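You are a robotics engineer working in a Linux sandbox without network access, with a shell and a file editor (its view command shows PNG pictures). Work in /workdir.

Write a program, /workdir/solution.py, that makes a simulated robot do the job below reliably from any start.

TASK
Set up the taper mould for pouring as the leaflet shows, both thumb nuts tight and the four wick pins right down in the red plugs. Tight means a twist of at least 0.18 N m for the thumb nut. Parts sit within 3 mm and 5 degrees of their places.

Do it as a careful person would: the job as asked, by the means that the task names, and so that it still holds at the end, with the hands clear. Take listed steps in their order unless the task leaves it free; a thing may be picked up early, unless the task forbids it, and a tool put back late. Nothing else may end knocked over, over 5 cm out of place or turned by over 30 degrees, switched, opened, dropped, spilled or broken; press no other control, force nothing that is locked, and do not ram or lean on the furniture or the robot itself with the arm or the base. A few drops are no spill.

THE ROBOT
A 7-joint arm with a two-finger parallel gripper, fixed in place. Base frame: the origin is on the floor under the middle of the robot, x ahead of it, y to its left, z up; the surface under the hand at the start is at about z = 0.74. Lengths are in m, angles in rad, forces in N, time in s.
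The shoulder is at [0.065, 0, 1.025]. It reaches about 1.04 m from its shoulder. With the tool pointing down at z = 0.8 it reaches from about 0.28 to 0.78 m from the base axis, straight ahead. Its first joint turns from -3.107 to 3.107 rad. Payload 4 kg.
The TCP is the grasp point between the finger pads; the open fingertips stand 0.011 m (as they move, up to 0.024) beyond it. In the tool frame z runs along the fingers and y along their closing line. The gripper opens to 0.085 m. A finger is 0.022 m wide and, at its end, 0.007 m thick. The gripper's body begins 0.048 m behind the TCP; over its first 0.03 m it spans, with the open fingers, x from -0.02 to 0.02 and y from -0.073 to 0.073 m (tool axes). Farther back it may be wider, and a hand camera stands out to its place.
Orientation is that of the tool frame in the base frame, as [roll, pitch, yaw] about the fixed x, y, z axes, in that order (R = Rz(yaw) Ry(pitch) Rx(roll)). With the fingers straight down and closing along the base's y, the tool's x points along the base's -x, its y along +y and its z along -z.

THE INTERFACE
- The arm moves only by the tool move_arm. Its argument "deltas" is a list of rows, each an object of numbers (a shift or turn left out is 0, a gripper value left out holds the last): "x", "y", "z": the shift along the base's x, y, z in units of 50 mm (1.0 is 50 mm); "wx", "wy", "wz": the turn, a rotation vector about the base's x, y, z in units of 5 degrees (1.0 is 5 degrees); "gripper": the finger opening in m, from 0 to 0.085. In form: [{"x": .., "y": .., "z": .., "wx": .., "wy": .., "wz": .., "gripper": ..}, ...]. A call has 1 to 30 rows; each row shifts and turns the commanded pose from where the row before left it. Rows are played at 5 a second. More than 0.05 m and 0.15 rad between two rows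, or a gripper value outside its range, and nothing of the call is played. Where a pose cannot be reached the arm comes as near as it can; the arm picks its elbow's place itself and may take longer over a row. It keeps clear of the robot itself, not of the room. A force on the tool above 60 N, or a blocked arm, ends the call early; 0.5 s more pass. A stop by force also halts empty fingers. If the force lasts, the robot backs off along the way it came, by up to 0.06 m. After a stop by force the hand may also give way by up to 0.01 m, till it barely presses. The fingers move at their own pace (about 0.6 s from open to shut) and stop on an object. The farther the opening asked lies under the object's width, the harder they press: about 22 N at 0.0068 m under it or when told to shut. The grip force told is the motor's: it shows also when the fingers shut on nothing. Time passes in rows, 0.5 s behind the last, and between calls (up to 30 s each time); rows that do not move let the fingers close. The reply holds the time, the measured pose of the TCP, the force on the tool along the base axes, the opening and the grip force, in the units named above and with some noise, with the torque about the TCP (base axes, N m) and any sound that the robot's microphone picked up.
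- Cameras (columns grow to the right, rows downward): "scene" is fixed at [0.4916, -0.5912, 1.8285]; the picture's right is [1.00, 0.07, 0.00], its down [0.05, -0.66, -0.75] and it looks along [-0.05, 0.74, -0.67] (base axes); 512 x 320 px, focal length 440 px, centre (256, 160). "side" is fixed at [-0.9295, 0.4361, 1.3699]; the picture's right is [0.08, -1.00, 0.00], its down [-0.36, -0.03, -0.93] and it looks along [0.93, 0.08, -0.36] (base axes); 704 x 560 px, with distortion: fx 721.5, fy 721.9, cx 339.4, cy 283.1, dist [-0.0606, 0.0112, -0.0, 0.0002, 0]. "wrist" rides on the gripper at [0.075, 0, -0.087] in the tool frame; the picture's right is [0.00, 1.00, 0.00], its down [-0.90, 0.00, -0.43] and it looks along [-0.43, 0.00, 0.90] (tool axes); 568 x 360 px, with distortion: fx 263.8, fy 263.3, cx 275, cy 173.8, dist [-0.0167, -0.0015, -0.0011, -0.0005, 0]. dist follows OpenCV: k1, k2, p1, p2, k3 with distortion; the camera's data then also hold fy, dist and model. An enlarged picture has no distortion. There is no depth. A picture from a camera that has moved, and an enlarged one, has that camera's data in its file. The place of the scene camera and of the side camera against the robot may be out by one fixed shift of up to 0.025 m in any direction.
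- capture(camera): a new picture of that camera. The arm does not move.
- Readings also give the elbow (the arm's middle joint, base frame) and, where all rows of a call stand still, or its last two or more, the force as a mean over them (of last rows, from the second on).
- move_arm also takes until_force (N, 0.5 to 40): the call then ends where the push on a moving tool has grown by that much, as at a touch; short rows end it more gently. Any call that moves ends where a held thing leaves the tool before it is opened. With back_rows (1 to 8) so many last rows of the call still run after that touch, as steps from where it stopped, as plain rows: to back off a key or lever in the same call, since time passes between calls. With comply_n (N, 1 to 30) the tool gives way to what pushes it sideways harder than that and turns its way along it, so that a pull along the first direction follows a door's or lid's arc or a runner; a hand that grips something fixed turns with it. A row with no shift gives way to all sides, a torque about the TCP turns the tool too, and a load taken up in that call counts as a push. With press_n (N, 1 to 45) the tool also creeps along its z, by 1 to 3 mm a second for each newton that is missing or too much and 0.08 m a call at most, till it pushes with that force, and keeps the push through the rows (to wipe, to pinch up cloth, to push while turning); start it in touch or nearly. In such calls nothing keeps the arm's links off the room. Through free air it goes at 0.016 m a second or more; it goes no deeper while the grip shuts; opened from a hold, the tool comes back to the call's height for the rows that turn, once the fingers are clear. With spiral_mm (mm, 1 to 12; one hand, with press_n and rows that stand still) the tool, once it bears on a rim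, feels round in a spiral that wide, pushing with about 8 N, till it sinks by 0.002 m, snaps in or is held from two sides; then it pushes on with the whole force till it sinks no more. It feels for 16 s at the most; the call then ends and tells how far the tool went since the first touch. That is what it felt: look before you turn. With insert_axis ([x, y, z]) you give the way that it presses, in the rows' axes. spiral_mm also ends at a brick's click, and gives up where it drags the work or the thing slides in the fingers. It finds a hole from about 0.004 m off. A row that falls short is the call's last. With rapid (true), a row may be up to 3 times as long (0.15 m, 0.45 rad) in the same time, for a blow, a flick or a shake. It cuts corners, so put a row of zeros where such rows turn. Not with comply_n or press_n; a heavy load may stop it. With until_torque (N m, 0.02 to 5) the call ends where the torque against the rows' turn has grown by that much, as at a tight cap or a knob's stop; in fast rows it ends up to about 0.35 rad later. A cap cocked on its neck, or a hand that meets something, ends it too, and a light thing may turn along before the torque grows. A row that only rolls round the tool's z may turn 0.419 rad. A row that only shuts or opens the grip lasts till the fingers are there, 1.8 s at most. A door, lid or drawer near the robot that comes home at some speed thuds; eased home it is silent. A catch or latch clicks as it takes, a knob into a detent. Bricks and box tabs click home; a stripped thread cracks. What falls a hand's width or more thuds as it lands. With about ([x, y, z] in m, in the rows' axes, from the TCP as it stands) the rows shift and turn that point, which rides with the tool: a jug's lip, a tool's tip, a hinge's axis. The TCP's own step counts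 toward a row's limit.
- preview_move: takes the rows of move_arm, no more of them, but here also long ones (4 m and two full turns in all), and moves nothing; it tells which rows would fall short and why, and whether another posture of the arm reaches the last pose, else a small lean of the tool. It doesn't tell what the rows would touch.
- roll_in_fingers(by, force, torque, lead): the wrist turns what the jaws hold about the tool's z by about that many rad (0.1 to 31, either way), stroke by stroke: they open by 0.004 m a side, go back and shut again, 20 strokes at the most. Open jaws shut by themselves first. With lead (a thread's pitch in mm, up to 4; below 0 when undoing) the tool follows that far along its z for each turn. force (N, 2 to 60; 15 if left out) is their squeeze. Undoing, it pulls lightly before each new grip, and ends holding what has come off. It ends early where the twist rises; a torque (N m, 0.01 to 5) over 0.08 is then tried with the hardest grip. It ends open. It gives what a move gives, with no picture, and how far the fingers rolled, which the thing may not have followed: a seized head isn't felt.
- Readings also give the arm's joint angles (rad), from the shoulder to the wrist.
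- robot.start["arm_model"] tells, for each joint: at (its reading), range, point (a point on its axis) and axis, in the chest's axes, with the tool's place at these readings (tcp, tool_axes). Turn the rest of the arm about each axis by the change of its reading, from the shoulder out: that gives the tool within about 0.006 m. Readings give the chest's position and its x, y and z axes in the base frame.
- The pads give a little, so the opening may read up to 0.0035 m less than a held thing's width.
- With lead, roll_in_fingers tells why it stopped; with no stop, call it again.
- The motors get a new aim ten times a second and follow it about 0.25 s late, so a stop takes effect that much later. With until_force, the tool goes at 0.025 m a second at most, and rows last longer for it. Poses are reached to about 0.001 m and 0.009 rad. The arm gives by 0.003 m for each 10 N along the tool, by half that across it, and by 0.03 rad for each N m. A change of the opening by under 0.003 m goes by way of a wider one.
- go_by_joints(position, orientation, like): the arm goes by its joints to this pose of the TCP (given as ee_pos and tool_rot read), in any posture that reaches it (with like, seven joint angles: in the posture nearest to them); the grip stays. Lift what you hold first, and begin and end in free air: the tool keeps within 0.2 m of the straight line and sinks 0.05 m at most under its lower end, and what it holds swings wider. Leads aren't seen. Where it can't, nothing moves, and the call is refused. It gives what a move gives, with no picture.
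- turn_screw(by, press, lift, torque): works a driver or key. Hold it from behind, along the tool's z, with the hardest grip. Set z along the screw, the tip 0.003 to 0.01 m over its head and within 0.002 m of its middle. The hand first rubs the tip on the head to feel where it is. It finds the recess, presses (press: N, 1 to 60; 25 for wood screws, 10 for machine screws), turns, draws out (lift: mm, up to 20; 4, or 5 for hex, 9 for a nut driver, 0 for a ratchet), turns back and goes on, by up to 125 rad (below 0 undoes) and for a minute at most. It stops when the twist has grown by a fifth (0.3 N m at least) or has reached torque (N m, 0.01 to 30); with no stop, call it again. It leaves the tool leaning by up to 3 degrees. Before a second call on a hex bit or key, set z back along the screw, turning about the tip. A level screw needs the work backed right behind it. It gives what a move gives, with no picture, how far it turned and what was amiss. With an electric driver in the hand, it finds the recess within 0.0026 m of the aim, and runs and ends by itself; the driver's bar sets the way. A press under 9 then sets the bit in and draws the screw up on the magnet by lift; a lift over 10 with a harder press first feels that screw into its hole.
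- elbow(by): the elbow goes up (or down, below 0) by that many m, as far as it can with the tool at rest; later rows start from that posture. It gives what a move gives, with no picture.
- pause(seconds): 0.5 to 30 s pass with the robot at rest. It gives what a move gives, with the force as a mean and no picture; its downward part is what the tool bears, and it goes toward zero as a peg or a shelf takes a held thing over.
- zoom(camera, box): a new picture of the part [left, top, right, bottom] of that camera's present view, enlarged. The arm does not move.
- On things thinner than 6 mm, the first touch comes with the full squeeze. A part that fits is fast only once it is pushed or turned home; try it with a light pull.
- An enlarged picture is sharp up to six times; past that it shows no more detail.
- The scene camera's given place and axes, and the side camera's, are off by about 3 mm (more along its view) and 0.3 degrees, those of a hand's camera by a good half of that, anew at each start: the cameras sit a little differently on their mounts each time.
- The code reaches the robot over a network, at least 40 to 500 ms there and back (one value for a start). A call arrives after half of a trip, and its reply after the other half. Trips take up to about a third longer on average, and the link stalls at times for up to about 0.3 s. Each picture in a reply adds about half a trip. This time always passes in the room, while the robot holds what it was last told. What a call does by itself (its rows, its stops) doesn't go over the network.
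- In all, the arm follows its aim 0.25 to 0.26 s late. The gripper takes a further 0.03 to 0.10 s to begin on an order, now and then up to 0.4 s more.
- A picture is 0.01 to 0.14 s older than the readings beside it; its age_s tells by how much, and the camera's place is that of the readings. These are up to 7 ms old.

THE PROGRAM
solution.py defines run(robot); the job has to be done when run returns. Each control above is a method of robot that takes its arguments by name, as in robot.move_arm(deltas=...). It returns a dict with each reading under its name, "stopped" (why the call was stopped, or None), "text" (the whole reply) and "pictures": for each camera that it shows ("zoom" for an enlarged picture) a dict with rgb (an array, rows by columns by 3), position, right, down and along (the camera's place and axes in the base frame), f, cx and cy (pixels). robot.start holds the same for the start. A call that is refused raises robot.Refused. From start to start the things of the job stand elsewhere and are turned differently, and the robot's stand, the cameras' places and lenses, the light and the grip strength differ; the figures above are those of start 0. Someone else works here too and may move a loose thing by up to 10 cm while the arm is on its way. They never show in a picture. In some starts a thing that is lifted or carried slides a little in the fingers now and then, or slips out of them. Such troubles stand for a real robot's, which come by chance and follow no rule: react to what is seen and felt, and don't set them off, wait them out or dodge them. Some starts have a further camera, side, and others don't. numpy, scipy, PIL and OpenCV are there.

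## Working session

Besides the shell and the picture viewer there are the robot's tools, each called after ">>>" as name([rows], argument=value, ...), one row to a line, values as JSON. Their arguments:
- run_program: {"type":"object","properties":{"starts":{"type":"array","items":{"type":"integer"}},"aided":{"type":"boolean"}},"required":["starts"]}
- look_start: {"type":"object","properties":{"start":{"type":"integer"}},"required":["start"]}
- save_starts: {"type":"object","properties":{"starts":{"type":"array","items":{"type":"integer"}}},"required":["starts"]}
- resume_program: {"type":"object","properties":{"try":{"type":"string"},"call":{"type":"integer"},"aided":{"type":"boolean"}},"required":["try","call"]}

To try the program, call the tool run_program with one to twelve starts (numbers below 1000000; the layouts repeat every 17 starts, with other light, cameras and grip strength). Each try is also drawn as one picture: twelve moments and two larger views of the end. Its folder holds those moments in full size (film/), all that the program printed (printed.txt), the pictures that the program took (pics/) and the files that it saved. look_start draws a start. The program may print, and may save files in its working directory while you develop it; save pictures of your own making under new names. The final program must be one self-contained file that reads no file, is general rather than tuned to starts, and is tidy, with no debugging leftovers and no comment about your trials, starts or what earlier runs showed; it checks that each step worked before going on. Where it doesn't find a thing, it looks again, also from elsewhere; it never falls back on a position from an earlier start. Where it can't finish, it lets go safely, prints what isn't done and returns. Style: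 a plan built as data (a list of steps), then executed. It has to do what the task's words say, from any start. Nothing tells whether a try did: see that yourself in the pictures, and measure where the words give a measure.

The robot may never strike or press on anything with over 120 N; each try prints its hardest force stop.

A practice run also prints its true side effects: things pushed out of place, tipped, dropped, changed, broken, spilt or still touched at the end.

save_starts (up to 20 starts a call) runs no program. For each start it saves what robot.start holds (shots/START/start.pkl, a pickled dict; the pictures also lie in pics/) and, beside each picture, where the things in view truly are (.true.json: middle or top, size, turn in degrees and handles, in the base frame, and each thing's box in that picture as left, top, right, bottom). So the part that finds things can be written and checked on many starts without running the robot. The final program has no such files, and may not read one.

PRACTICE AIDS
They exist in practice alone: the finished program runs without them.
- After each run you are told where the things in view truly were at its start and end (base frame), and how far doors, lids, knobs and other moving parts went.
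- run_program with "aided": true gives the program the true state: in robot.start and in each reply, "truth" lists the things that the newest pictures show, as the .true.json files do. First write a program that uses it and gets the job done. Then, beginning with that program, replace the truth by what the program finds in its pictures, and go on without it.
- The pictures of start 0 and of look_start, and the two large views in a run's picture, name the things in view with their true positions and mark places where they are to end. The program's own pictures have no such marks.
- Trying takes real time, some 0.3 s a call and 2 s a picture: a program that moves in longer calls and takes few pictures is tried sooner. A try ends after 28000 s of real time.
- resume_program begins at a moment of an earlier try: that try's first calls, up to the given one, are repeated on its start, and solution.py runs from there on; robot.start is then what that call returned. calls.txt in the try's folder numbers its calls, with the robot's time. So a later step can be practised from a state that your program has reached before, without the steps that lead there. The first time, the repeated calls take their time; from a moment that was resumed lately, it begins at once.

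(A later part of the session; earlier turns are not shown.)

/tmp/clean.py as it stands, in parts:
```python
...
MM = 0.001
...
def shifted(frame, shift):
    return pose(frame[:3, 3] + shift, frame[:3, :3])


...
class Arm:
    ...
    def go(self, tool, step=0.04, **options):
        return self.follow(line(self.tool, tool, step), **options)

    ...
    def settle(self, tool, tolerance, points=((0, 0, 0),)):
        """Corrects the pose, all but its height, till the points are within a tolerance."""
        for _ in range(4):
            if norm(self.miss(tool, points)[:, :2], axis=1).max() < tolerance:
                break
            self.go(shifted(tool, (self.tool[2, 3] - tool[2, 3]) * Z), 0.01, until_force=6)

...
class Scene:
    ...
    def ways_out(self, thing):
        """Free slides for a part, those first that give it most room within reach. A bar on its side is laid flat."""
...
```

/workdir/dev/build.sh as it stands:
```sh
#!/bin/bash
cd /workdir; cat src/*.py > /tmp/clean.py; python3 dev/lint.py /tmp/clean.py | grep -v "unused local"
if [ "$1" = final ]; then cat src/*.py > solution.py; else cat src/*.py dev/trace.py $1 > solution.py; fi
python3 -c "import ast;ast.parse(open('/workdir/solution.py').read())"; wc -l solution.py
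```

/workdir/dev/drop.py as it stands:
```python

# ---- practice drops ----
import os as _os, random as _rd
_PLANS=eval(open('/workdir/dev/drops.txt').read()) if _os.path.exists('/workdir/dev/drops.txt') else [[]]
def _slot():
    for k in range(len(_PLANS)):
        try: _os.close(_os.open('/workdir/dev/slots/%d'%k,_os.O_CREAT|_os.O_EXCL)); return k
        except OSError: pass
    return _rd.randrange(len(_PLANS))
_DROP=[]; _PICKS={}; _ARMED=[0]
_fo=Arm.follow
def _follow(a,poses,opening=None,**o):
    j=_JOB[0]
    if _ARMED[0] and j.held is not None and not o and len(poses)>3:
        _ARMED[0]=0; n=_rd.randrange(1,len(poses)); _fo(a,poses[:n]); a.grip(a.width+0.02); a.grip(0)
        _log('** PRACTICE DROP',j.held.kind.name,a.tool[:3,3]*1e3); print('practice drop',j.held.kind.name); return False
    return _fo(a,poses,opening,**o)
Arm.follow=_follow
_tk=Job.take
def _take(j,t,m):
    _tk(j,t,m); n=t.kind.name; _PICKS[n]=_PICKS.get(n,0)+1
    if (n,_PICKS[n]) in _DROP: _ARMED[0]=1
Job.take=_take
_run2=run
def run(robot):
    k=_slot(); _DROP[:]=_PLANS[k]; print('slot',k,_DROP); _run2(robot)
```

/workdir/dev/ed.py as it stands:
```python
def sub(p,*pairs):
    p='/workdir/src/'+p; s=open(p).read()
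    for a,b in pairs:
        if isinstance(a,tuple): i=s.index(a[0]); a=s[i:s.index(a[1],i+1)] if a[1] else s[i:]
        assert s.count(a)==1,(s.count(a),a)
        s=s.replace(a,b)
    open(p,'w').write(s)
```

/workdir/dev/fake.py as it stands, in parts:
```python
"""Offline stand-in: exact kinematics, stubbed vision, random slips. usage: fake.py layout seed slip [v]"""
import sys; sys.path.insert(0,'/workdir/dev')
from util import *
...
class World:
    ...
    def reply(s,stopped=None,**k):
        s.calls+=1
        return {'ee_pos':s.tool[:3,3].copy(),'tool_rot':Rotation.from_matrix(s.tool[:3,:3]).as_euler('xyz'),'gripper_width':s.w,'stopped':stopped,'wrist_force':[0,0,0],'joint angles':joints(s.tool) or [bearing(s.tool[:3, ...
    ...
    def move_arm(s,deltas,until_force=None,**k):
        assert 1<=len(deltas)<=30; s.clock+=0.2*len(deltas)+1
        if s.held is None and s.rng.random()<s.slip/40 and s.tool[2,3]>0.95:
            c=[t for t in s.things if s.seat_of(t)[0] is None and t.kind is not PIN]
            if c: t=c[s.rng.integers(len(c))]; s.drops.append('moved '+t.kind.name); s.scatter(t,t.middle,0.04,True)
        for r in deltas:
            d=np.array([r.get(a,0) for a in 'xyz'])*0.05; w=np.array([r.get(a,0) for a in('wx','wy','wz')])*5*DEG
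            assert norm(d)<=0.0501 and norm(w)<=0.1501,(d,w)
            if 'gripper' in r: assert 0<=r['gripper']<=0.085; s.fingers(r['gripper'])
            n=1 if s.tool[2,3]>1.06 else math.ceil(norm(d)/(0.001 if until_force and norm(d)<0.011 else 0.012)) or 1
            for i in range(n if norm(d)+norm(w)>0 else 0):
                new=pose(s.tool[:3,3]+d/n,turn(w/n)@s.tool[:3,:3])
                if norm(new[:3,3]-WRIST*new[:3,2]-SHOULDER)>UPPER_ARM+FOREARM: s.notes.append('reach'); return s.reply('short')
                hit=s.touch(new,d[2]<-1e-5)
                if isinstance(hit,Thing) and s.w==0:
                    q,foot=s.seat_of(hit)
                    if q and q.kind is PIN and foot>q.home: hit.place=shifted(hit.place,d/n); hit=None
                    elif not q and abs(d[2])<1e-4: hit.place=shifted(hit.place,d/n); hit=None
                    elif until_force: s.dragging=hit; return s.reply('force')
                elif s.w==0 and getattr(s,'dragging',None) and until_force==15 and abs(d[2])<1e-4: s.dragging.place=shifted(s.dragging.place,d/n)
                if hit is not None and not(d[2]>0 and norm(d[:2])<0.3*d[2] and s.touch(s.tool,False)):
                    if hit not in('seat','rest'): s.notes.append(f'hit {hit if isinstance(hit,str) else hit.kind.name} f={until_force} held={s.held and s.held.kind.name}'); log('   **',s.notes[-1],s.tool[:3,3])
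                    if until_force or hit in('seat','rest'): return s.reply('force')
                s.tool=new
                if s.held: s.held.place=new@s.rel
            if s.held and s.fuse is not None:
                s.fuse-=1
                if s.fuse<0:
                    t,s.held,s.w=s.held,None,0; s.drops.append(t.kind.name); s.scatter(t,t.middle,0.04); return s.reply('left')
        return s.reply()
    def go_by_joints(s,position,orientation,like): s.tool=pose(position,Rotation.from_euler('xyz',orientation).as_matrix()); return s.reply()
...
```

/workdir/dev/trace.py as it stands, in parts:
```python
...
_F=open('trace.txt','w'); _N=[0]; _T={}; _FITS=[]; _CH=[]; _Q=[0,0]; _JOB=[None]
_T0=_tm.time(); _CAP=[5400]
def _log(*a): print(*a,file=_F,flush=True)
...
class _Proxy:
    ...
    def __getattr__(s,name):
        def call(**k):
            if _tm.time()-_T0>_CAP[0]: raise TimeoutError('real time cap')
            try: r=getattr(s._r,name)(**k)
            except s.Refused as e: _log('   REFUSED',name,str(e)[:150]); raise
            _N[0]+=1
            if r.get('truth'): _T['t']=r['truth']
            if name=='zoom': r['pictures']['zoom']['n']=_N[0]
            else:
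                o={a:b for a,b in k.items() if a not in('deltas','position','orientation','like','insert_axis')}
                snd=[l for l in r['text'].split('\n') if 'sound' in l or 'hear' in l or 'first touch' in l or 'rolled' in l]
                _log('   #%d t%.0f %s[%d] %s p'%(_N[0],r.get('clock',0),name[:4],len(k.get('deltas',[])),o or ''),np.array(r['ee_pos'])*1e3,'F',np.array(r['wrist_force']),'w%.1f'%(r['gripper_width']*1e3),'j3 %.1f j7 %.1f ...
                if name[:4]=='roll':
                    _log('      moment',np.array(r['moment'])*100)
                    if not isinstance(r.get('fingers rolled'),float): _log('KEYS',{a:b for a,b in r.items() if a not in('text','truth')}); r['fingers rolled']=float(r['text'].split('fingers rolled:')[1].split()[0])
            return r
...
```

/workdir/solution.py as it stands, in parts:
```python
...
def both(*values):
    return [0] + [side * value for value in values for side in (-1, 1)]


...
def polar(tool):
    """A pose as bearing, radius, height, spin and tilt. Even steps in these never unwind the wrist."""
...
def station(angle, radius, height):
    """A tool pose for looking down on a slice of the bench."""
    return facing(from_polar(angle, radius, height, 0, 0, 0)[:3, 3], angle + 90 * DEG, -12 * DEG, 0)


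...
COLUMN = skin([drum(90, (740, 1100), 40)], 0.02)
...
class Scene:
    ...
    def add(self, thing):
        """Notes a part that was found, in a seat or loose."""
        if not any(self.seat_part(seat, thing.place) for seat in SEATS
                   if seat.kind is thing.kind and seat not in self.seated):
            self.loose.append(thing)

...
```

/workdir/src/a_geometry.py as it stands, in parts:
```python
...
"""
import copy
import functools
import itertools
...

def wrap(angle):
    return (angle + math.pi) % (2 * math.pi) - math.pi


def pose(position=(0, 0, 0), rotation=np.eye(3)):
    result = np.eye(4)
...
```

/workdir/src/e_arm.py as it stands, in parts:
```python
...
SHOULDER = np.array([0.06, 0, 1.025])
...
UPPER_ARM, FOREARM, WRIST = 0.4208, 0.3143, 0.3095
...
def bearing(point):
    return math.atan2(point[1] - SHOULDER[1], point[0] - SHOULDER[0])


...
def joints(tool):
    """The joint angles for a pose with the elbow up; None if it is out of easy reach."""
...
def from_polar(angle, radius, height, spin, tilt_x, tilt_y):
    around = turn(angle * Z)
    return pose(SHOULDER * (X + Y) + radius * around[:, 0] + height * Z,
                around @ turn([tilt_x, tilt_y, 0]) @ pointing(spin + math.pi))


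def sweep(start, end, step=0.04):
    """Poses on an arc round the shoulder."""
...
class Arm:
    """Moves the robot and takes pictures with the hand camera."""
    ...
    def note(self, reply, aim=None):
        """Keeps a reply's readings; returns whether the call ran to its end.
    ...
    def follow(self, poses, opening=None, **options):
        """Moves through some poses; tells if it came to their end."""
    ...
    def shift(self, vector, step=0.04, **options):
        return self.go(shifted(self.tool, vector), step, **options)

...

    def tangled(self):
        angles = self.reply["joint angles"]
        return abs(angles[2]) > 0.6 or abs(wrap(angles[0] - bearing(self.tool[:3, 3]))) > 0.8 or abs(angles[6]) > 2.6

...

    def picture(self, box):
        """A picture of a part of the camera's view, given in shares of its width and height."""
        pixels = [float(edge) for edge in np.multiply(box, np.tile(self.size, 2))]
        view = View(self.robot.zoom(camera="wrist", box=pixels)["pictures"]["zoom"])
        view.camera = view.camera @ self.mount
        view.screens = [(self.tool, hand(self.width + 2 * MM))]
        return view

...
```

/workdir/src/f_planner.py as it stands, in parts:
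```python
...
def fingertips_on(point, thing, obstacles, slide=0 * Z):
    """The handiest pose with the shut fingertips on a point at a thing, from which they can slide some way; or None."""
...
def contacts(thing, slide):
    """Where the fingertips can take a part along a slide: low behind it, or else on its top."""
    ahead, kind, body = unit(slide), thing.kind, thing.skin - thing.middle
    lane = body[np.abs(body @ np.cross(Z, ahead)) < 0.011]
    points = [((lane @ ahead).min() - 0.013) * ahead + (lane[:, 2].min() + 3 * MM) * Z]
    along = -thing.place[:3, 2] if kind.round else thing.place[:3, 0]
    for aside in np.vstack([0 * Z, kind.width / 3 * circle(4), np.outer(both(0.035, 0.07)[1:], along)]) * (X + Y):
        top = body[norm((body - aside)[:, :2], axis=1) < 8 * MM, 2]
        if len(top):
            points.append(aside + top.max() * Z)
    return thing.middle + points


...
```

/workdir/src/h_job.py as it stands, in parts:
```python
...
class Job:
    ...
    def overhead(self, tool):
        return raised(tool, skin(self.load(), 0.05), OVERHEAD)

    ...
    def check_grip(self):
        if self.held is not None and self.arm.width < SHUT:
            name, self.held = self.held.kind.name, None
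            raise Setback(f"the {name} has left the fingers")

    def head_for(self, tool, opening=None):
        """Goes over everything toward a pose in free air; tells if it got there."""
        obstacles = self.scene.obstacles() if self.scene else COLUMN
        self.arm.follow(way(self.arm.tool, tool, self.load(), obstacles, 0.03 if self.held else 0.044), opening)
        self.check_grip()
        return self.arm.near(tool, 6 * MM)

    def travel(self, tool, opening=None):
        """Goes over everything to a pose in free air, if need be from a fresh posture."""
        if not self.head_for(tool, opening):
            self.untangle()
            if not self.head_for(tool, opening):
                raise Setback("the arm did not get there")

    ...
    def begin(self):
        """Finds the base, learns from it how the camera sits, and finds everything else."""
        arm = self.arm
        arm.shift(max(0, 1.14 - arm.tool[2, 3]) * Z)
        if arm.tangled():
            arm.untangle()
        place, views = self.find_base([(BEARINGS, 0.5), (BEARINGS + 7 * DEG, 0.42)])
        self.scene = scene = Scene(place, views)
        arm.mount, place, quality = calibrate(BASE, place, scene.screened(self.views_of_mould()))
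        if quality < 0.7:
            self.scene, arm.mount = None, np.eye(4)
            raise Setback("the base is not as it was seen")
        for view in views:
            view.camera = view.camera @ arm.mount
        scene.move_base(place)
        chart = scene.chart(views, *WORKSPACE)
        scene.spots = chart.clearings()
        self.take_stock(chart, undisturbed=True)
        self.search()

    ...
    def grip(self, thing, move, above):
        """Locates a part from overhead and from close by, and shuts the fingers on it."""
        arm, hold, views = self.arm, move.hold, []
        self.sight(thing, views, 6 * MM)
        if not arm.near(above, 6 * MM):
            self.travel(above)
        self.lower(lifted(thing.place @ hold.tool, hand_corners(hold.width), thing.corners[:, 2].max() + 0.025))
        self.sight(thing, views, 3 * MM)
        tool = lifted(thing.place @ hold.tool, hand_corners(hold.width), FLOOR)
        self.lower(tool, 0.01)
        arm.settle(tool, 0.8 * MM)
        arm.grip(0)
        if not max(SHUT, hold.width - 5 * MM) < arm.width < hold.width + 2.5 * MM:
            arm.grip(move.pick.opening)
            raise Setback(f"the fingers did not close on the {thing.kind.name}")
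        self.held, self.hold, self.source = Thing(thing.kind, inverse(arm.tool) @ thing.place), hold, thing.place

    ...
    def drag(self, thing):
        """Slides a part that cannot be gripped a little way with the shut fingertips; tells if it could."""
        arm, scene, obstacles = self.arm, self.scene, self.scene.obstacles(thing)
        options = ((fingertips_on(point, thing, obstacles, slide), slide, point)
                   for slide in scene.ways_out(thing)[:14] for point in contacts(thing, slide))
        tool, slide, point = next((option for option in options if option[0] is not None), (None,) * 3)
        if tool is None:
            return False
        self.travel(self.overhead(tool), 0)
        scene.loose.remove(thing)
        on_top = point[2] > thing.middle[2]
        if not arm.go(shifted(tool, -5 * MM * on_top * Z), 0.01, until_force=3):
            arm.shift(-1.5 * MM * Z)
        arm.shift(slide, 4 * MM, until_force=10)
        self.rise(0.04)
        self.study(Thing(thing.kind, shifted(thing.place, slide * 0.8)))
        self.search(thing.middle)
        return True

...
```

```bash
cd /workdir/dev; cat ed.py; cat > /tmp/e1.py <<'EOF'
import sys; sys.path.insert(0,'/workdir/dev')
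from ed import sub
sub('../src/e_arm.py',
(('    def tangled(self):','    def picture(self, box):'),'''    def lift_elbow(self):
        """Brings an elbow that has sagged aside back up, unless that would turn the shoulder round."""
        angles, usual = self.reply["joint angles"], joints(self.tool)
        if usual and abs(angles[2]) > 0.4 and angles[1] * usual[1] > 0:
            self.note(self.robot.elbow(by=0.3), self.aim)

    def tangled(self, twist=2.6):
        angles = self.reply["joint angles"]
        return abs(angles[2]) > 1.5 or abs(angles[6]) > twist

    def untangle(self):
        """In free air, stands the upper arm upright. There the shoulder can turn back while the tool rests."""
        angles, angle = self.reply["joint angles"], bearing(self.tool[:3, 3])
        tools = [from_polar(angle, FOREARM, SHOULDER[2] + UPPER_ARM - WRIST, spin, 0, 0) for spin in both(1.2, 2.2)]
        tool = min(tools, key=lambda tool: abs(joints(tool)[6] - angles[6]))
        orientation = Rotation.from_matrix(tool[:3, :3]).as_euler("xyz").tolist()
        for twist in (float(np.clip(angles[2], -3 - angle, 3 - angle)), 0.0):
            like = [angle + twist, 0.0, twist, *joints(tool)[3:]]
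            self.note(self.robot.go_by_joints(position=tool[:3, 3].tolist(), orientation=orientation, like=like))

'''))
EOF
python3 /tmp/e1.py; cd ..; cat src/*.py > solution.py; cat >> solution.py <<'EOF'

def run(robot):
    def show(tag, r):
        print(tag, 't%.1f' % r['clock'], np.round(r['ee_pos'], 4), np.round(r['tool_rot'], 2), 'J', np.round(r['joint angles'], 2), 'elbow', np.round(r['elbow'], 3), r['stopped'])
    class P:
        start = dict(robot.start, pictures={'wrist': dict(f=263.8, cx=275, cy=173.8, rgb=np.zeros((360, 568, 3)))}); Refused = robot.Refused
        def __getattr__(s, n):
            def f(**k):
                r = getattr(robot, n)(**k); show(n, r); return r
            return f
    show('start', robot.start)
    a = Arm(P())
    a.untangle()
    for tool in [station(0.3, 0.5, 1.24), from_polar(0.2, 0.32, 0.93, -2, 0, 0), from_polar(-0.5, 0.32, 0.93, 2, 0, 0), from_polar(0.5, 0.42, 0.98, -2.4, 0, -0.4), from_polar(-0.4, 0.42, 0.98, 2.4, 0, -0.5), from_polar(0.8, 0.6, 0.95, -2.4, 0, 0)]:
        print('usual', np.round(joints(tool), 2) if joints(tool) else None)
        a.follow(sweep(a.tool, tool)); a.lift_elbow()
EOF
```

```text
def sub(p,*pairs):
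    p='/workdir/src/'+p; s=open(p).read()
    for a,b in pairs:
        if isinstance(a,tuple): i=s.index(a[0]); a=s[i:s.index(a[1],i+1)] if a[1] else s[i:]
        assert s.count(a)==1,(s.count(a),a)
        s=s.replace(a,b)
    open(p,'w').write(s)
```

>>> resume_program(try="020_start137", call=103, aided=true)

```text
start 137: the program crashed; ended at 278 s after 2 calls; force stops 0; side effects: tm nut0 is still touched; picture: runs/022_start137/film.png
truly, at the start (base frame, m): mould base middle [0.495, 0.016, 0.817], turned 180.0 degrees; tip plug middle [0.465, 0.445, 0.752], turned -38.0 degrees; tip plug middle [0.542, 0.44, 0.752], turned -108.0 degrees; tip plug middle [0.521, 0.257, 0.752], turned -74.0 degrees; tip plug middle [0.406, 0.256, 0.752], turned 139.0 degrees; mould tube middle [0.609, 0.505, 0.785], turned -147.0 degrees; mould tube middle [0.474, 0.141, 0.785], turned -114.0 degrees; mould tube middle [0.643, 0.119, 0.785], turned -77.0 degrees; mould tube middle [0.649, 0.564, 0.785], turned 7.0 degrees; pouring head middle [0.768, 0.487, 0.752], turned 116.0 degrees; pin guide middle [0.693, -0.191, 0.756], turned -88.0 degrees; wick pin middle [0.592, -0.102, 0.812], turned -85.0 degrees; wick pin middle [0.596, -0.152, 0.812], turned -85.0 degrees; wick pin middle [0.598, -0.201, 0.812], turned -85.0 degrees; wick pin middle [0.602, -0.25, 0.812], turned -85.0 degrees; thumb nut middle [0.451, -0.117, 0.747], turned -122.0 degrees
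truly, at the end (base frame, m): mould base middle [0.495, 0.016, 0.817], turned 180.0 degrees; tip plug middle [0.465, 0.445, 0.752], turned -38.0 degrees; tip plug middle [0.542, 0.44, 0.752], turned -108.0 degrees; tip plug middle [0.521, 0.257, 0.752], turned -74.0 degrees; tip plug middle [0.406, 0.256, 0.752], turned 139.0 degrees; mould tube middle [0.609, 0.505, 0.785], turned -147.0 degrees; mould tube middle [0.474, 0.141, 0.785], turned -114.0 degrees; mould tube middle [0.643, 0.119, 0.785], turned -77.0 degrees; mould tube middle [0.649, 0.564, 0.785], turned 7.0 degrees; pouring head middle [0.768, 0.487, 0.752], turned 116.0 degrees; pin guide middle [0.693, -0.191, 0.756], turned -88.0 degrees; wick pin middle [0.592, -0.102, 0.812], turned -85.0 degrees; wick pin middle [0.596, -0.152, 0.812], turned -85.0 degrees; wick pin middle [0.598, -0.201, 0.812], turned -85.0 degrees; wick pin middle [0.602, -0.25, 0.812], turned -85.0 degrees; thumb nut middle [0.351, -0.107, 1.114], turned -15.0 degrees
start t274.5 [ 0.4287 -0.1357  0.9501] [ 2.83  0.52 -1.18] J [-3.06 -1.06 -1.8   1.26 -0.71  2.05  0.08] elbow [0.426 0.045 1.223] None
go_by_joints t277.8 [ 0.3547 -0.1084  1.1361] [-3.14  0.   -0.35] J [-2.22 -0.14 -1.63  1.54 -0.14  1.59  0.23] elbow [0.089 0.059 1.442] None
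Traceback (most recent call last):
  File "solution.py", line 2066, in run
    a.untangle()
    ~~~~~~~~~~^^
  File "solution.py", line 959, in untangle
    self.note(self.robot.go_by_joints(position=tool[:3, 3].tolist(), orientation=orientation, like=like))
              ~~~~~~~~~~~~~~~~~~~~~~~^^^^^^^^^^^^^^^^^^^^^^^^^^^^^^^^^^^^^^^^^^^^^^^^^^^^^^^^^^^^^^^^^^^
  File "solution.py", line 2062, in f
    r = getattr(robot, n)(**k); show(n, r); return r
Refused: it found no way there; nothing moved
```

```bash
cd /workdir; cat runs/022_start137/printed.txt
```

```text
start t274.5 [ 0.4287 -0.1357  0.9501] [ 2.83  0.52 -1.18] J [-3.06 -1.06 -1.8   1.26 -0.71  2.05  0.08] elbow [0.426 0.045 1.223] None
go_by_joints t277.8 [ 0.3547 -0.1084  1.1361] [-3.14  0.   -0.35] J [-2.22 -0.14 -1.63  1.54 -0.14  1.59  0.23] elbow [0.089 0.059 1.442] None
Traceback (most recent call last):
  File "solution.py", line 2066, in run
    a.untangle()
    ~~~~~~~~~~^^
  File "solution.py", line 959, in untangle
    self.note(self.robot.go_by_joints(position=tool[:3, 3].tolist(), orientation=orientation, like=like))
              ~~~~~~~~~~~~~~~~~~~~~~~^^^^^^^^^^^^^^^^^^^^^^^^^^^^^^^^^^^^^^^^^^^^^^^^^^^^^^^^^^^^^^^^^^^
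  File "solution.py", line 2062, in f
    r = getattr(robot, n)(**k); show(n, r); return r
Refused: it found no way there; nothing moved
```

```bash
cd /workdir; cat src/*.py > solution.py; cat >> solution.py <<'EOF'

def run(robot):
    def show(tag, r):
        print(tag, 't%.1f' % r['clock'], np.round(r['ee_pos'], 4), np.round(r['tool_rot'], 2), 'J', np.round(r['joint angles'], 2), 'elbow', np.round(r['elbow'], 3), r['stopped'])
    class P:
        start = dict(robot.start, pictures={'wrist': dict(f=263.8, cx=275, cy=173.8, rgb=np.zeros((360, 568, 3)))}); Refused = robot.Refused
        def __getattr__(s, n):
            def f(**k):
                r = getattr(robot, n)(**k); show(n, r); return r
            return f
    show('start', robot.start)
    a = Arm(P())
    try: a.untangle()
    except robot.Refused as e: print(e)
    def gj(tool, like):
        print('to', tool[:3, 3].round(3), np.round(like, 2))
        try: a.note(a.robot.go_by_joints(position=tool[:3, 3].tolist(), orientation=Rotation.from_matrix(tool[:3, :3]).as_euler("xyz").tolist(), like=[float(x) for x in like])); return True
        except robot.Refused as e: print(e)
    angle, radius, height, spin, _, _ = polar(a.tool)
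    same = a.tool
    for twist in (-1.2, -0.6, 0):
        gj(same, [angle + twist, 0, twist, *joints(same)[3:]])
    for r in (0.35, 0.45, 0.55):
        t = from_polar(angle, r, height, spin, 0, 0)
        if gj(t, joints(t)): break
    for tool in [station(0.3, 0.5, 1.24), from_polar(0.2, 0.32, 0.93, -2, 0, 0), from_polar(-0.5, 0.32, 0.93, 2, 0, 0), from_polar(0.5, 0.42, 0.98, -2.4, 0, -0.4), from_polar(-0.4, 0.42, 0.98, 2.4, 0, -0.5), from_polar(0.8, 0.6, 0.95, -2.4, 0, 0)]:
        print('usual', np.round(joints(tool), 2) if joints(tool) else None)
        a.follow(sweep(a.tool, tool)); a.lift_elbow()
EOF
```

```text
(no output)
```

>>> resume_program(try="020_start137", call=103)

```text
start 137: the program ran to its end; ended at 338 s after 17 calls; force stops 0; side effects: tm nut0 is still touched; picture: runs/023_start137/film.png
truly, at the start (base frame, m): mould base middle [0.495, 0.016, 0.817], turned 180.0 degrees; tip plug middle [0.465, 0.445, 0.752], turned -38.0 degrees; tip plug middle [0.542, 0.44, 0.752], turned -108.0 degrees; tip plug middle [0.521, 0.257, 0.752], turned -74.0 degrees; tip plug middle [0.406, 0.256, 0.752], turned 139.0 degrees; mould tube middle [0.609, 0.505, 0.785], turned -147.0 degrees; mould tube middle [0.474, 0.141, 0.785], turned -114.0 degrees; mould tube middle [0.643, 0.119, 0.785], turned -77.0 degrees; mould tube middle [0.649, 0.564, 0.785], turned 7.0 degrees; pouring head middle [0.768, 0.487, 0.752], turned 116.0 degrees; pin guide middle [0.693, -0.191, 0.756], turned -88.0 degrees; wick pin middle [0.592, -0.102, 0.812], turned -85.0 degrees; wick pin middle [0.596, -0.152, 0.812], turned -85.0 degrees; wick pin middle [0.598, -0.201, 0.812], turned -85.0 degrees; wick pin middle [0.602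, -0.25, 0.812], turned -85.0 degrees; thumb nut middle [0.451, -0.117, 0.747], turned -122.0 degrees
truly, at the end (base frame, m): mould base middle [0.495, 0.016, 0.817], turned 180.0 degrees; tip plug middle [0.465, 0.445, 0.752], turned -38.0 degrees; tip plug middle [0.542, 0.44, 0.752], turned -108.0 degrees; tip plug middle [0.521, 0.257, 0.752], turned -74.0 degrees; tip plug middle [0.406, 0.256, 0.752], turned 139.0 degrees; mould tube middle [0.609, 0.505, 0.785], turned -147.0 degrees; mould tube middle [0.474, 0.141, 0.785], turned -114.0 degrees; mould tube middle [0.643, 0.119, 0.785], turned -77.0 degrees; mould tube middle [0.649, 0.564, 0.785], turned 7.0 degrees; pouring head middle [0.768, 0.487, 0.752], turned 116.0 degrees; pin guide middle [0.693, -0.191, 0.756], turned -88.0 degrees; wick pin middle [0.592, -0.102, 0.812], turned -85.0 degrees; wick pin middle [0.596, -0.152, 0.812], turned -85.0 degrees; wick pin middle [0.598, -0.201, 0.812], turned -85.0 degrees; wick pin middle [0.602, -0.25, 0.812], turned -85.0 degrees; thumb nut middle [0.478, 0.435, 0.929], turned -81.0 degrees
05] elbow [ 0.052 -0.021  1.444] None
to [ 0.355 -0.108  1.136] [-0.95  0.   -0.6   1.57 -0.    1.57  0.  ]
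go_by_joints t283.1 [ 0.3543 -0.1084  1.1363] [-3.14  0.   -0.36] J [-1.18  0.03 -0.83  1.55  0.02  1.57 -0.01] elbow [ 0.058 -0.008  1.446] None
to [ 0.355 -0.108  1.136] [-0.35  0.    0.    1.57 -0.    1.57  0.  ]
go_by_joints t286.1 [ 0.3544 -0.1082  1.1358] [-3.14  0.   -0.36] J [-0.89  0.02 -0.53  1.56  0.    1.57  0.  ] elbow [ 0.057 -0.007  1.445] None
to [ 0.388 -0.121  1.136] [-0.35  0.08  0.    1.48 -0.    1.57 -0.  ]
go_by_joints t288.3 [ 0.3885 -0.1209  1.1358] [-3.14 -0.   -0.36] J [-0.35  0.08  0.01  1.48 -0.    1.57  0.  ] elbow [ 0.093 -0.019  1.444] None
usual [ 0.53  0.51  0.    0.91  0.21  1.77 -1.77]
move_arm t292.9 [0.5212 0.1995 1.1395] [ 3.14 -0.2  -1.26] J [ 0.52  0.5  -0.02  0.91  0.22  1.77 -1.76] elbow [0.242 0.094 1.394] None
usual [ 0.2   0.18  0.    2.07 -0.    0.88 -2.  ]
move_arm t295.3 [0.3727 0.0643 0.9306] [ 3.14  0.   -1.8 ] J [ 0.27  0.18  0.09  2.07 -0.03  0.89 -1.97] elbow [0.135 0.015 1.44 ] None
usual [-0.5   0.18  0.    2.07 -0.    0.88  2.  ]
move_arm t302.2 [ 0.3607 -0.1095  0.931 ] [-3.14  0.    0.79] J [-0.44  0.19 -0.11  2.07  0.02  0.89  1.11] elbow [ 0.126 -0.039  1.437] None
move_arm t304.6 [ 0.3417 -0.1527  0.9295] [-3.14  0.    1.49] J [-0.64  0.19 -0.16  2.07  0.04  0.89  1.95] elbow [ 0.122 -0.05   1.436] None
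usual [ 0.5   0.1   0.    2.08 -0.    0.57 -2.4 ]
move_arm t311.4 [0.4429 0.0734 0.9653] [-2.9  -0.14 -0.87] J [ 0.12  0.12 -0.08  2.07  0.02  0.68 -1.06] elbow [0.105 0.002 1.443] None
move_arm t314.8 [0.4289 0.2009 0.9795] [-2.87  0.29 -1.85] J [ 0.43  0.1  -0.06  2.08 -0.    0.57 -2.38] elbow [0.1   0.015 1.443] None
usual [-0.4   0.06  0.    2.18 -0.    0.41  2.4 ]
move_arm t321.5 [ 0.4785 -0.0392  0.9801] [ 2.81 -0.33  0.72] J [-0.22  0.08 -0.13  2.14  0.03  0.47  0.74] elbow [ 0.091 -0.011  1.444] None
move_arm t325.3 [ 0.4465 -0.1636  0.9795] [2.79 0.36 1.94] J [-0.55  0.06 -0.15  2.17  0.02  0.41  2.39] elbow [ 0.079 -0.017  1.445] None
usual [ 0.8   0.77  0.    1.02 -0.    1.35 -2.4 ]
move_arm t332.0 [0.5609 0.1772 0.9616] [-3.04 -0.16 -0.22] J [ 0.4   0.46  0.1   1.56 -0.06  0.93 -0.5 ] elbow [0.236 0.071 1.4  ] None
move_arm t336.4 [0.4776 0.4308 0.9505] [ 3.14  0.   -1.6 ] J [ 0.98  0.78  0.4   1.02 -0.29  1.38 -2.23] elbow [0.232 0.244 1.319] None
elbow t337.8 [0.4777 0.4307 0.9508] [ 3.14  0.   -1.6 ] J [ 0.87  0.77  0.17  1.02 -0.13  1.36 -2.33] elbow [0.253 0.219 1.327] None
```

```bash
cd /workdir; head -8 runs/023_start137/printed.txt
```

```text
start t274.5 [ 0.4287 -0.1357  0.9501] [ 2.83  0.52 -1.18] J [-3.06 -1.06 -1.8   1.26 -0.71  2.05  0.08] elbow [0.426 0.045 1.223] None
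go_by_joints t277.8 [ 0.3547 -0.1084  1.1361] [-3.14  0.   -0.35] J [-2.22 -0.14 -1.63  1.54 -0.14  1.59  0.23] elbow [0.089 0.059 1.442] None
it found no way there; nothing moved
to [ 0.355 -0.108  1.136] [-1.55  0.   -1.2   1.57 -0.    1.57  0.  ]
go_by_joints t280.7 [ 0.3544 -0.1082  1.1362] [-3.14  0.   -0.36] J [-1.49  0.06 -1.18  1.54  0.05  1.57 -0.05] elbow [ 0.052 -0.021  1.444] None
to [ 0.355 -0.108  1.136] [-0.95  0.   -0.6   1.57 -0.    1.57  0.  ]
go_by_joints t283.1 [ 0.3543 -0.1084  1.1363] [-3.14  0.   -0.36] J [-1.18  0.03 -0.83  1.55  0.02  1.57 -0.01] elbow [ 0.058 -0.008  1.446] None
to [ 0.355 -0.108  1.136] [-0.35  0.    0.    1.57 -0.    1.57  0.  ]
```

```bash
cd /workdir/dev; cat > /tmp/e1.py <<'EOF'
import sys; sys.path.insert(0,'/workdir/dev')
from ed import sub
sub('e_arm.py',
(('    def tangled(self, twist','    def picture(self, box):'),'''    def tangled(self):
        angles = self.reply["joint angles"]
        return abs(angles[2]) > 1.5 or abs(angles[6]) > 2.8

    def untangle(self):
        """In free air, stands the upper arm upright, and there turns the shoulder back under it bit by bit."""
        angles, angle = self.reply["joint angles"], bearing(self.tool[:3, 3])
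        height, spin = SHOULDER[2] + UPPER_ARM - WRIST, np.clip(angles[6], -2.2, 2.2)
        most = np.clip(angles[2], -3 - angle, 3 - angle)
        for twist in np.linspace(most, 0, math.ceil(abs(most) / 0.6) + 1):
            tool = from_polar(angle, FOREARM if twist else FOREARM + 0.06, height, spin, 0, 0)
            orientation = Rotation.from_matrix(tool[:3, :3]).as_euler("xyz")
            like = np.add(joints(tool), (twist, 0, twist, 0, 0, 0, 0))
            with contextlib.suppress(self.robot.Refused):
                self.note(self.robot.go_by_joints(position=tool[:3, 3].tolist(), orientation=orientation.tolist(),
                                                  like=like.tolist()))

'''))
sub('a_geometry.py',('import copy\n','import contextlib\nimport copy\n'))
sub('h_job.py',
('''        obstacles = self.scene.obstacles() if self.scene else COLUMN
''','''        if self.held is None and self.arm.tangled():
            self.untangle()
        obstacles = self.scene.obstacles() if self.scene else COLUMN
'''),
('''opening)
        self.check_grip()
        return self.arm.near''','''opening)
        self.arm.lift_elbow()
        self.check_grip()
        return self.arm.near'''),
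('''        if arm.tangled():
            arm.untangle()
''',''),
('''        if arm.tangled():
            self.untangle()
''',''))
EOF
python3 /tmp/e1.py; cd ..; cat src/*.py > solution.py; cat >> solution.py <<'EOF'

def run(robot):
    def show(tag, r):
        print(tag, 't%.1f' % r['clock'], np.round(r['ee_pos'], 4), 'F', r['wrist_force'], 'w', r['gripper_width'], r['stopped'])
    class P:
        start = dict(robot.start, pictures={'wrist': dict(f=263.8, cx=275, cy=173.8, rgb=np.zeros((360, 568, 3)))}); Refused = robot.Refused
        def __getattr__(s, n):
            def f(**k):
                r = getattr(robot, n)(**k); show(n, r); return r
            return f
    show('start', robot.start)
    a = Arm(P())
    a.shift(-0.0028 * Z, 0.002, until_force=3)
    a.grip(0)
    a.shift(0.03 * Z, 0.01)
    a.shift(0.03 * X, 0.01)
    robot.capture(camera='wrist')
    a.shift(-0.03 * Z, 0.01, until_force=4)
    a.grip(0.02)
    a.shift(-0.008 * Z, 0.002, until_force=3)
    a.grip(0)
    a.shift(0.03 * Z, 0.01)
    robot.capture(camera='wrist')
EOF
```

```text
(no output)
```

>>> resume_program(try="020_start138", call=119, aided=true)

```text
start 138: the program ran to its end; ended at 362 s after 11 calls; force stops 0; side effects: tm pin0 is still touched; picture: runs/024_start138/film.png
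truly, at the start (base frame, m): mould base middle [0.571, 0.151, 0.817], turned -104.0 degrees; tip plug middle [0.418, 0.489, 0.752], turned 166.0 degrees; tip plug middle [0.371, 0.435, 0.752], turned 149.0 degrees; tip plug middle [0.434, 0.359, 0.752], turned -54.0 degrees; tip plug middle [0.342, 0.234, 0.752], turned -37.0 degrees; mould tube middle [0.335, 0.374, 0.785], turned 28.0 degrees; mould tube middle [0.557, 0.34, 0.795], turned -83.0 degrees; mould tube middle [0.631, 0.48, 0.785], turned -124.0 degrees; mould tube middle [0.452, 0.125, 0.785], turned -14.0 degrees; pouring head middle [0.592, 0.6, 0.752], turned 175.0 degrees; pin guide middle [0.647, -0.152, 0.756], turned -90.0 degrees; wick pin middle [0.544, -0.066, 0.812], turned -83.0 degrees; wick pin middle [0.55, -0.116, 0.812], turned -83.0 degrees; wick pin middle [0.554, -0.165, 0.812], turned -83.0 degrees; wick pin middle [0.56, -0.214, 0.812], turned -83.0 degrees; thumb nut middle [0.479, -0.019, 0.747], turned -98.0 degrees
truly, at the end (base frame, m): mould base middle [0.571, 0.151, 0.817], turned -104.0 degrees; tip plug middle [0.418, 0.489, 0.752], turned 166.0 degrees; tip plug middle [0.371, 0.435, 0.752], turned 149.0 degrees; tip plug middle [0.434, 0.359, 0.752], turned -54.0 degrees; tip plug middle [0.342, 0.234, 0.752], turned -37.0 degrees; mould tube middle [0.335, 0.374, 0.785], turned 28.0 degrees; mould tube middle [0.557, 0.34, 0.795], turned -83.0 degrees; mould tube middle [0.631, 0.48, 0.785], turned -124.0 degrees; mould tube middle [0.452, 0.125, 0.785], turned -14.0 degrees; pouring head middle [0.592, 0.6, 0.752], turned 175.0 degrees; pin guide middle [0.647, -0.152, 0.756], turned -90.0 degrees; wick pin middle [0.429, -0.166, 0.774], turned 46.0 degrees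; wick pin middle [0.55, -0.116, 0.812], turned -83.0 degrees; wick pin middle [0.554, -0.165, 0.812], turned -83.0 degrees; wick pin middle [0.56, -0.214, 0.812], turned -83.0 degrees; thumb nut middle [0.479, -0.019, 0.747], turned -98.0 degrees
start t346.9 [ 0.4148 -0.1823  0.7682] F [-0.3, -0.1, 0.4] w 0.0212 None
move_arm t348.2 [ 0.4148 -0.1827  0.7655] F [0.5, 0.3, 0.1] w 0.0212 None
move_arm t349.7 [ 0.4148 -0.1827  0.7656] F [-0.2, 0.0, 0.3] w 0.0027 None
move_arm t351.5 [ 0.4143 -0.182   0.7959] F [0.0, -0.2, 0.3] w 0.0027 None
move_arm t353.2 [ 0.4452 -0.1817  0.7956] F [-0.6, -0.6, 0.2] w 0.0027 None
move_arm t355.8 [ 0.4451 -0.1817  0.766 ] F [-0.4, 0.8, 0.3] w 0.0027 None
move_arm t357.2 [ 0.4453 -0.1818  0.7661] F [0.0, -1.3, 0.8] w 0.0199 None
move_arm t358.5 [ 0.4454 -0.1816  0.7643] F [0.5, 0.2, 0.9] w 0.0199 stopped in row 3: the force on the tool changed by as much as was asked; the commanded pose now lies on the row's line, as far along as the tool got
move_arm t359.9 [ 0.4453 -0.1817  0.7644] F [0.7, 0.2, 0.1] w 0.0025 None
move_arm t361.6 [ 0.4449 -0.1814  0.7946] F [-0.2, 0.1, 0.6] w 0.0025 None
```

```bash
cd /workdir/dev; cat > /tmp/e1.py <<'EOF'
import sys; sys.path.insert(0,'/workdir/dev')
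from ed import sub
sub('h_job.py',
('''        arm.settle(tool, 0.8 * MM)
        arm.grip(0)
        if not max''','''        arm.settle(tool, 0.8 * MM)
        if hold.width < 5 * MM:  # a shank squeezes out from between the very tips
            arm.shift(-4 * MM * Z, 2 * MM, until_force=3)
        arm.grip(0)
        if not max'''),
(('        options = ((fingertips_on(point','        if not arm.go(shifted(tool, -5 * MM * on_top'),
'''        options = [(k > 0, slide, point) for slide in scene.ways_out(thing)[:14]
                   for k, point in enumerate(contacts(thing, slide))]
        for on_top, slide, point in sorted(options, key=lambda option: option[0]):
            tool = fingertips_on(point, thing, obstacles, slide)
            if tool is not None:
                break
        else:
            return False
        self.travel(self.overhead(tool), 0)
        scene.loose.remove(thing)
'''))
sub('f_planner.py',('low behind it, or else on its top."""','one point low behind it, then some on its top."""'))
EOF
python3 /tmp/e1.py; cd ..; python3 - <<'EOF'
s=open('/workdir/dev/fake.py').read()
s=s.replace("until_force==15 and","until_force==10 and")
open('/workdir/dev/fake.py','w').write(s)
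EOF
dev/build.sh; cd dev; (timeout 500 python3 fake.py 1,3,5 1 0.12 > /tmp/f1.txt 2>&1 &) ; timeout 500 python3 fake.py 2,4,6 2 0.12 > /tmp/f2.txt 2>&1; sleep 5; cat /tmp/f1.txt /tmp/f2.txt
```

```text
unused global wrap
2163 solution.py
L1 s1 OK sim 1468 calls 592 cpu 164 {'recover': 2, 'stage': 4} ['tube', 'head'] [] []
L3 s1 OK sim 1702 calls 674 cpu 212 {'recover': 3, 'stage': 10} ['plug', 'plug', 'tube'] ['hit bench f=5 held=plug'] []
L2 s2 OK sim 1687 calls 695 cpu 204 {'recover': 5, 'stage': 5} ['plug', 'tube', 'moved tube', 'tube', 'head'] ['hit bench f=5 held=plug'] ['tube 4 on its plug: something has been moved']
L4 s2 OK sim 1471 calls 595 cpu 189 {'recover': 2, 'stage': 4} ['plug', 'tube'] ['hit bench f=5 held=plug'] []
```

```bash
cd /workdir/dev; python3 - <<'EOF'
from ed import sub
sub('a_geometry.py',('''def wrap(angle):
    return (angle + math.pi) % (2 * math.pi) - math.pi


''',''))
EOF
cd ..; echo "[[('pin',4)],[('pin',2)],[('pin',1)],[('plug',2)],[('plug',4)],[('tube',2)],[('tube',4)],[('nut',1)],[('nut',2)],[('guide',1)],[('head',1)],[('nut',2)]]" > dev/drops.txt; rm -f dev/slots/*; sed -i 's/_CAP=\[5400\]/_CAP=[6300]/' dev/trace.py; sed -i "s/'j3 %.1f j7 %.1f'%(r\['joint angles'\]\[2\],r\['joint angles'\]\[6\])/'j2 %.1f j3 %.1f j7 %.1f'%(r['joint angles'][1],r['joint angles'][2],r['joint angles'][6])/" dev/trace.py; pkill -f fake.py; dev/build.sh dev/drop.py; cp -r src /tmp/src_025
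```

```text
2185 solution.py
```

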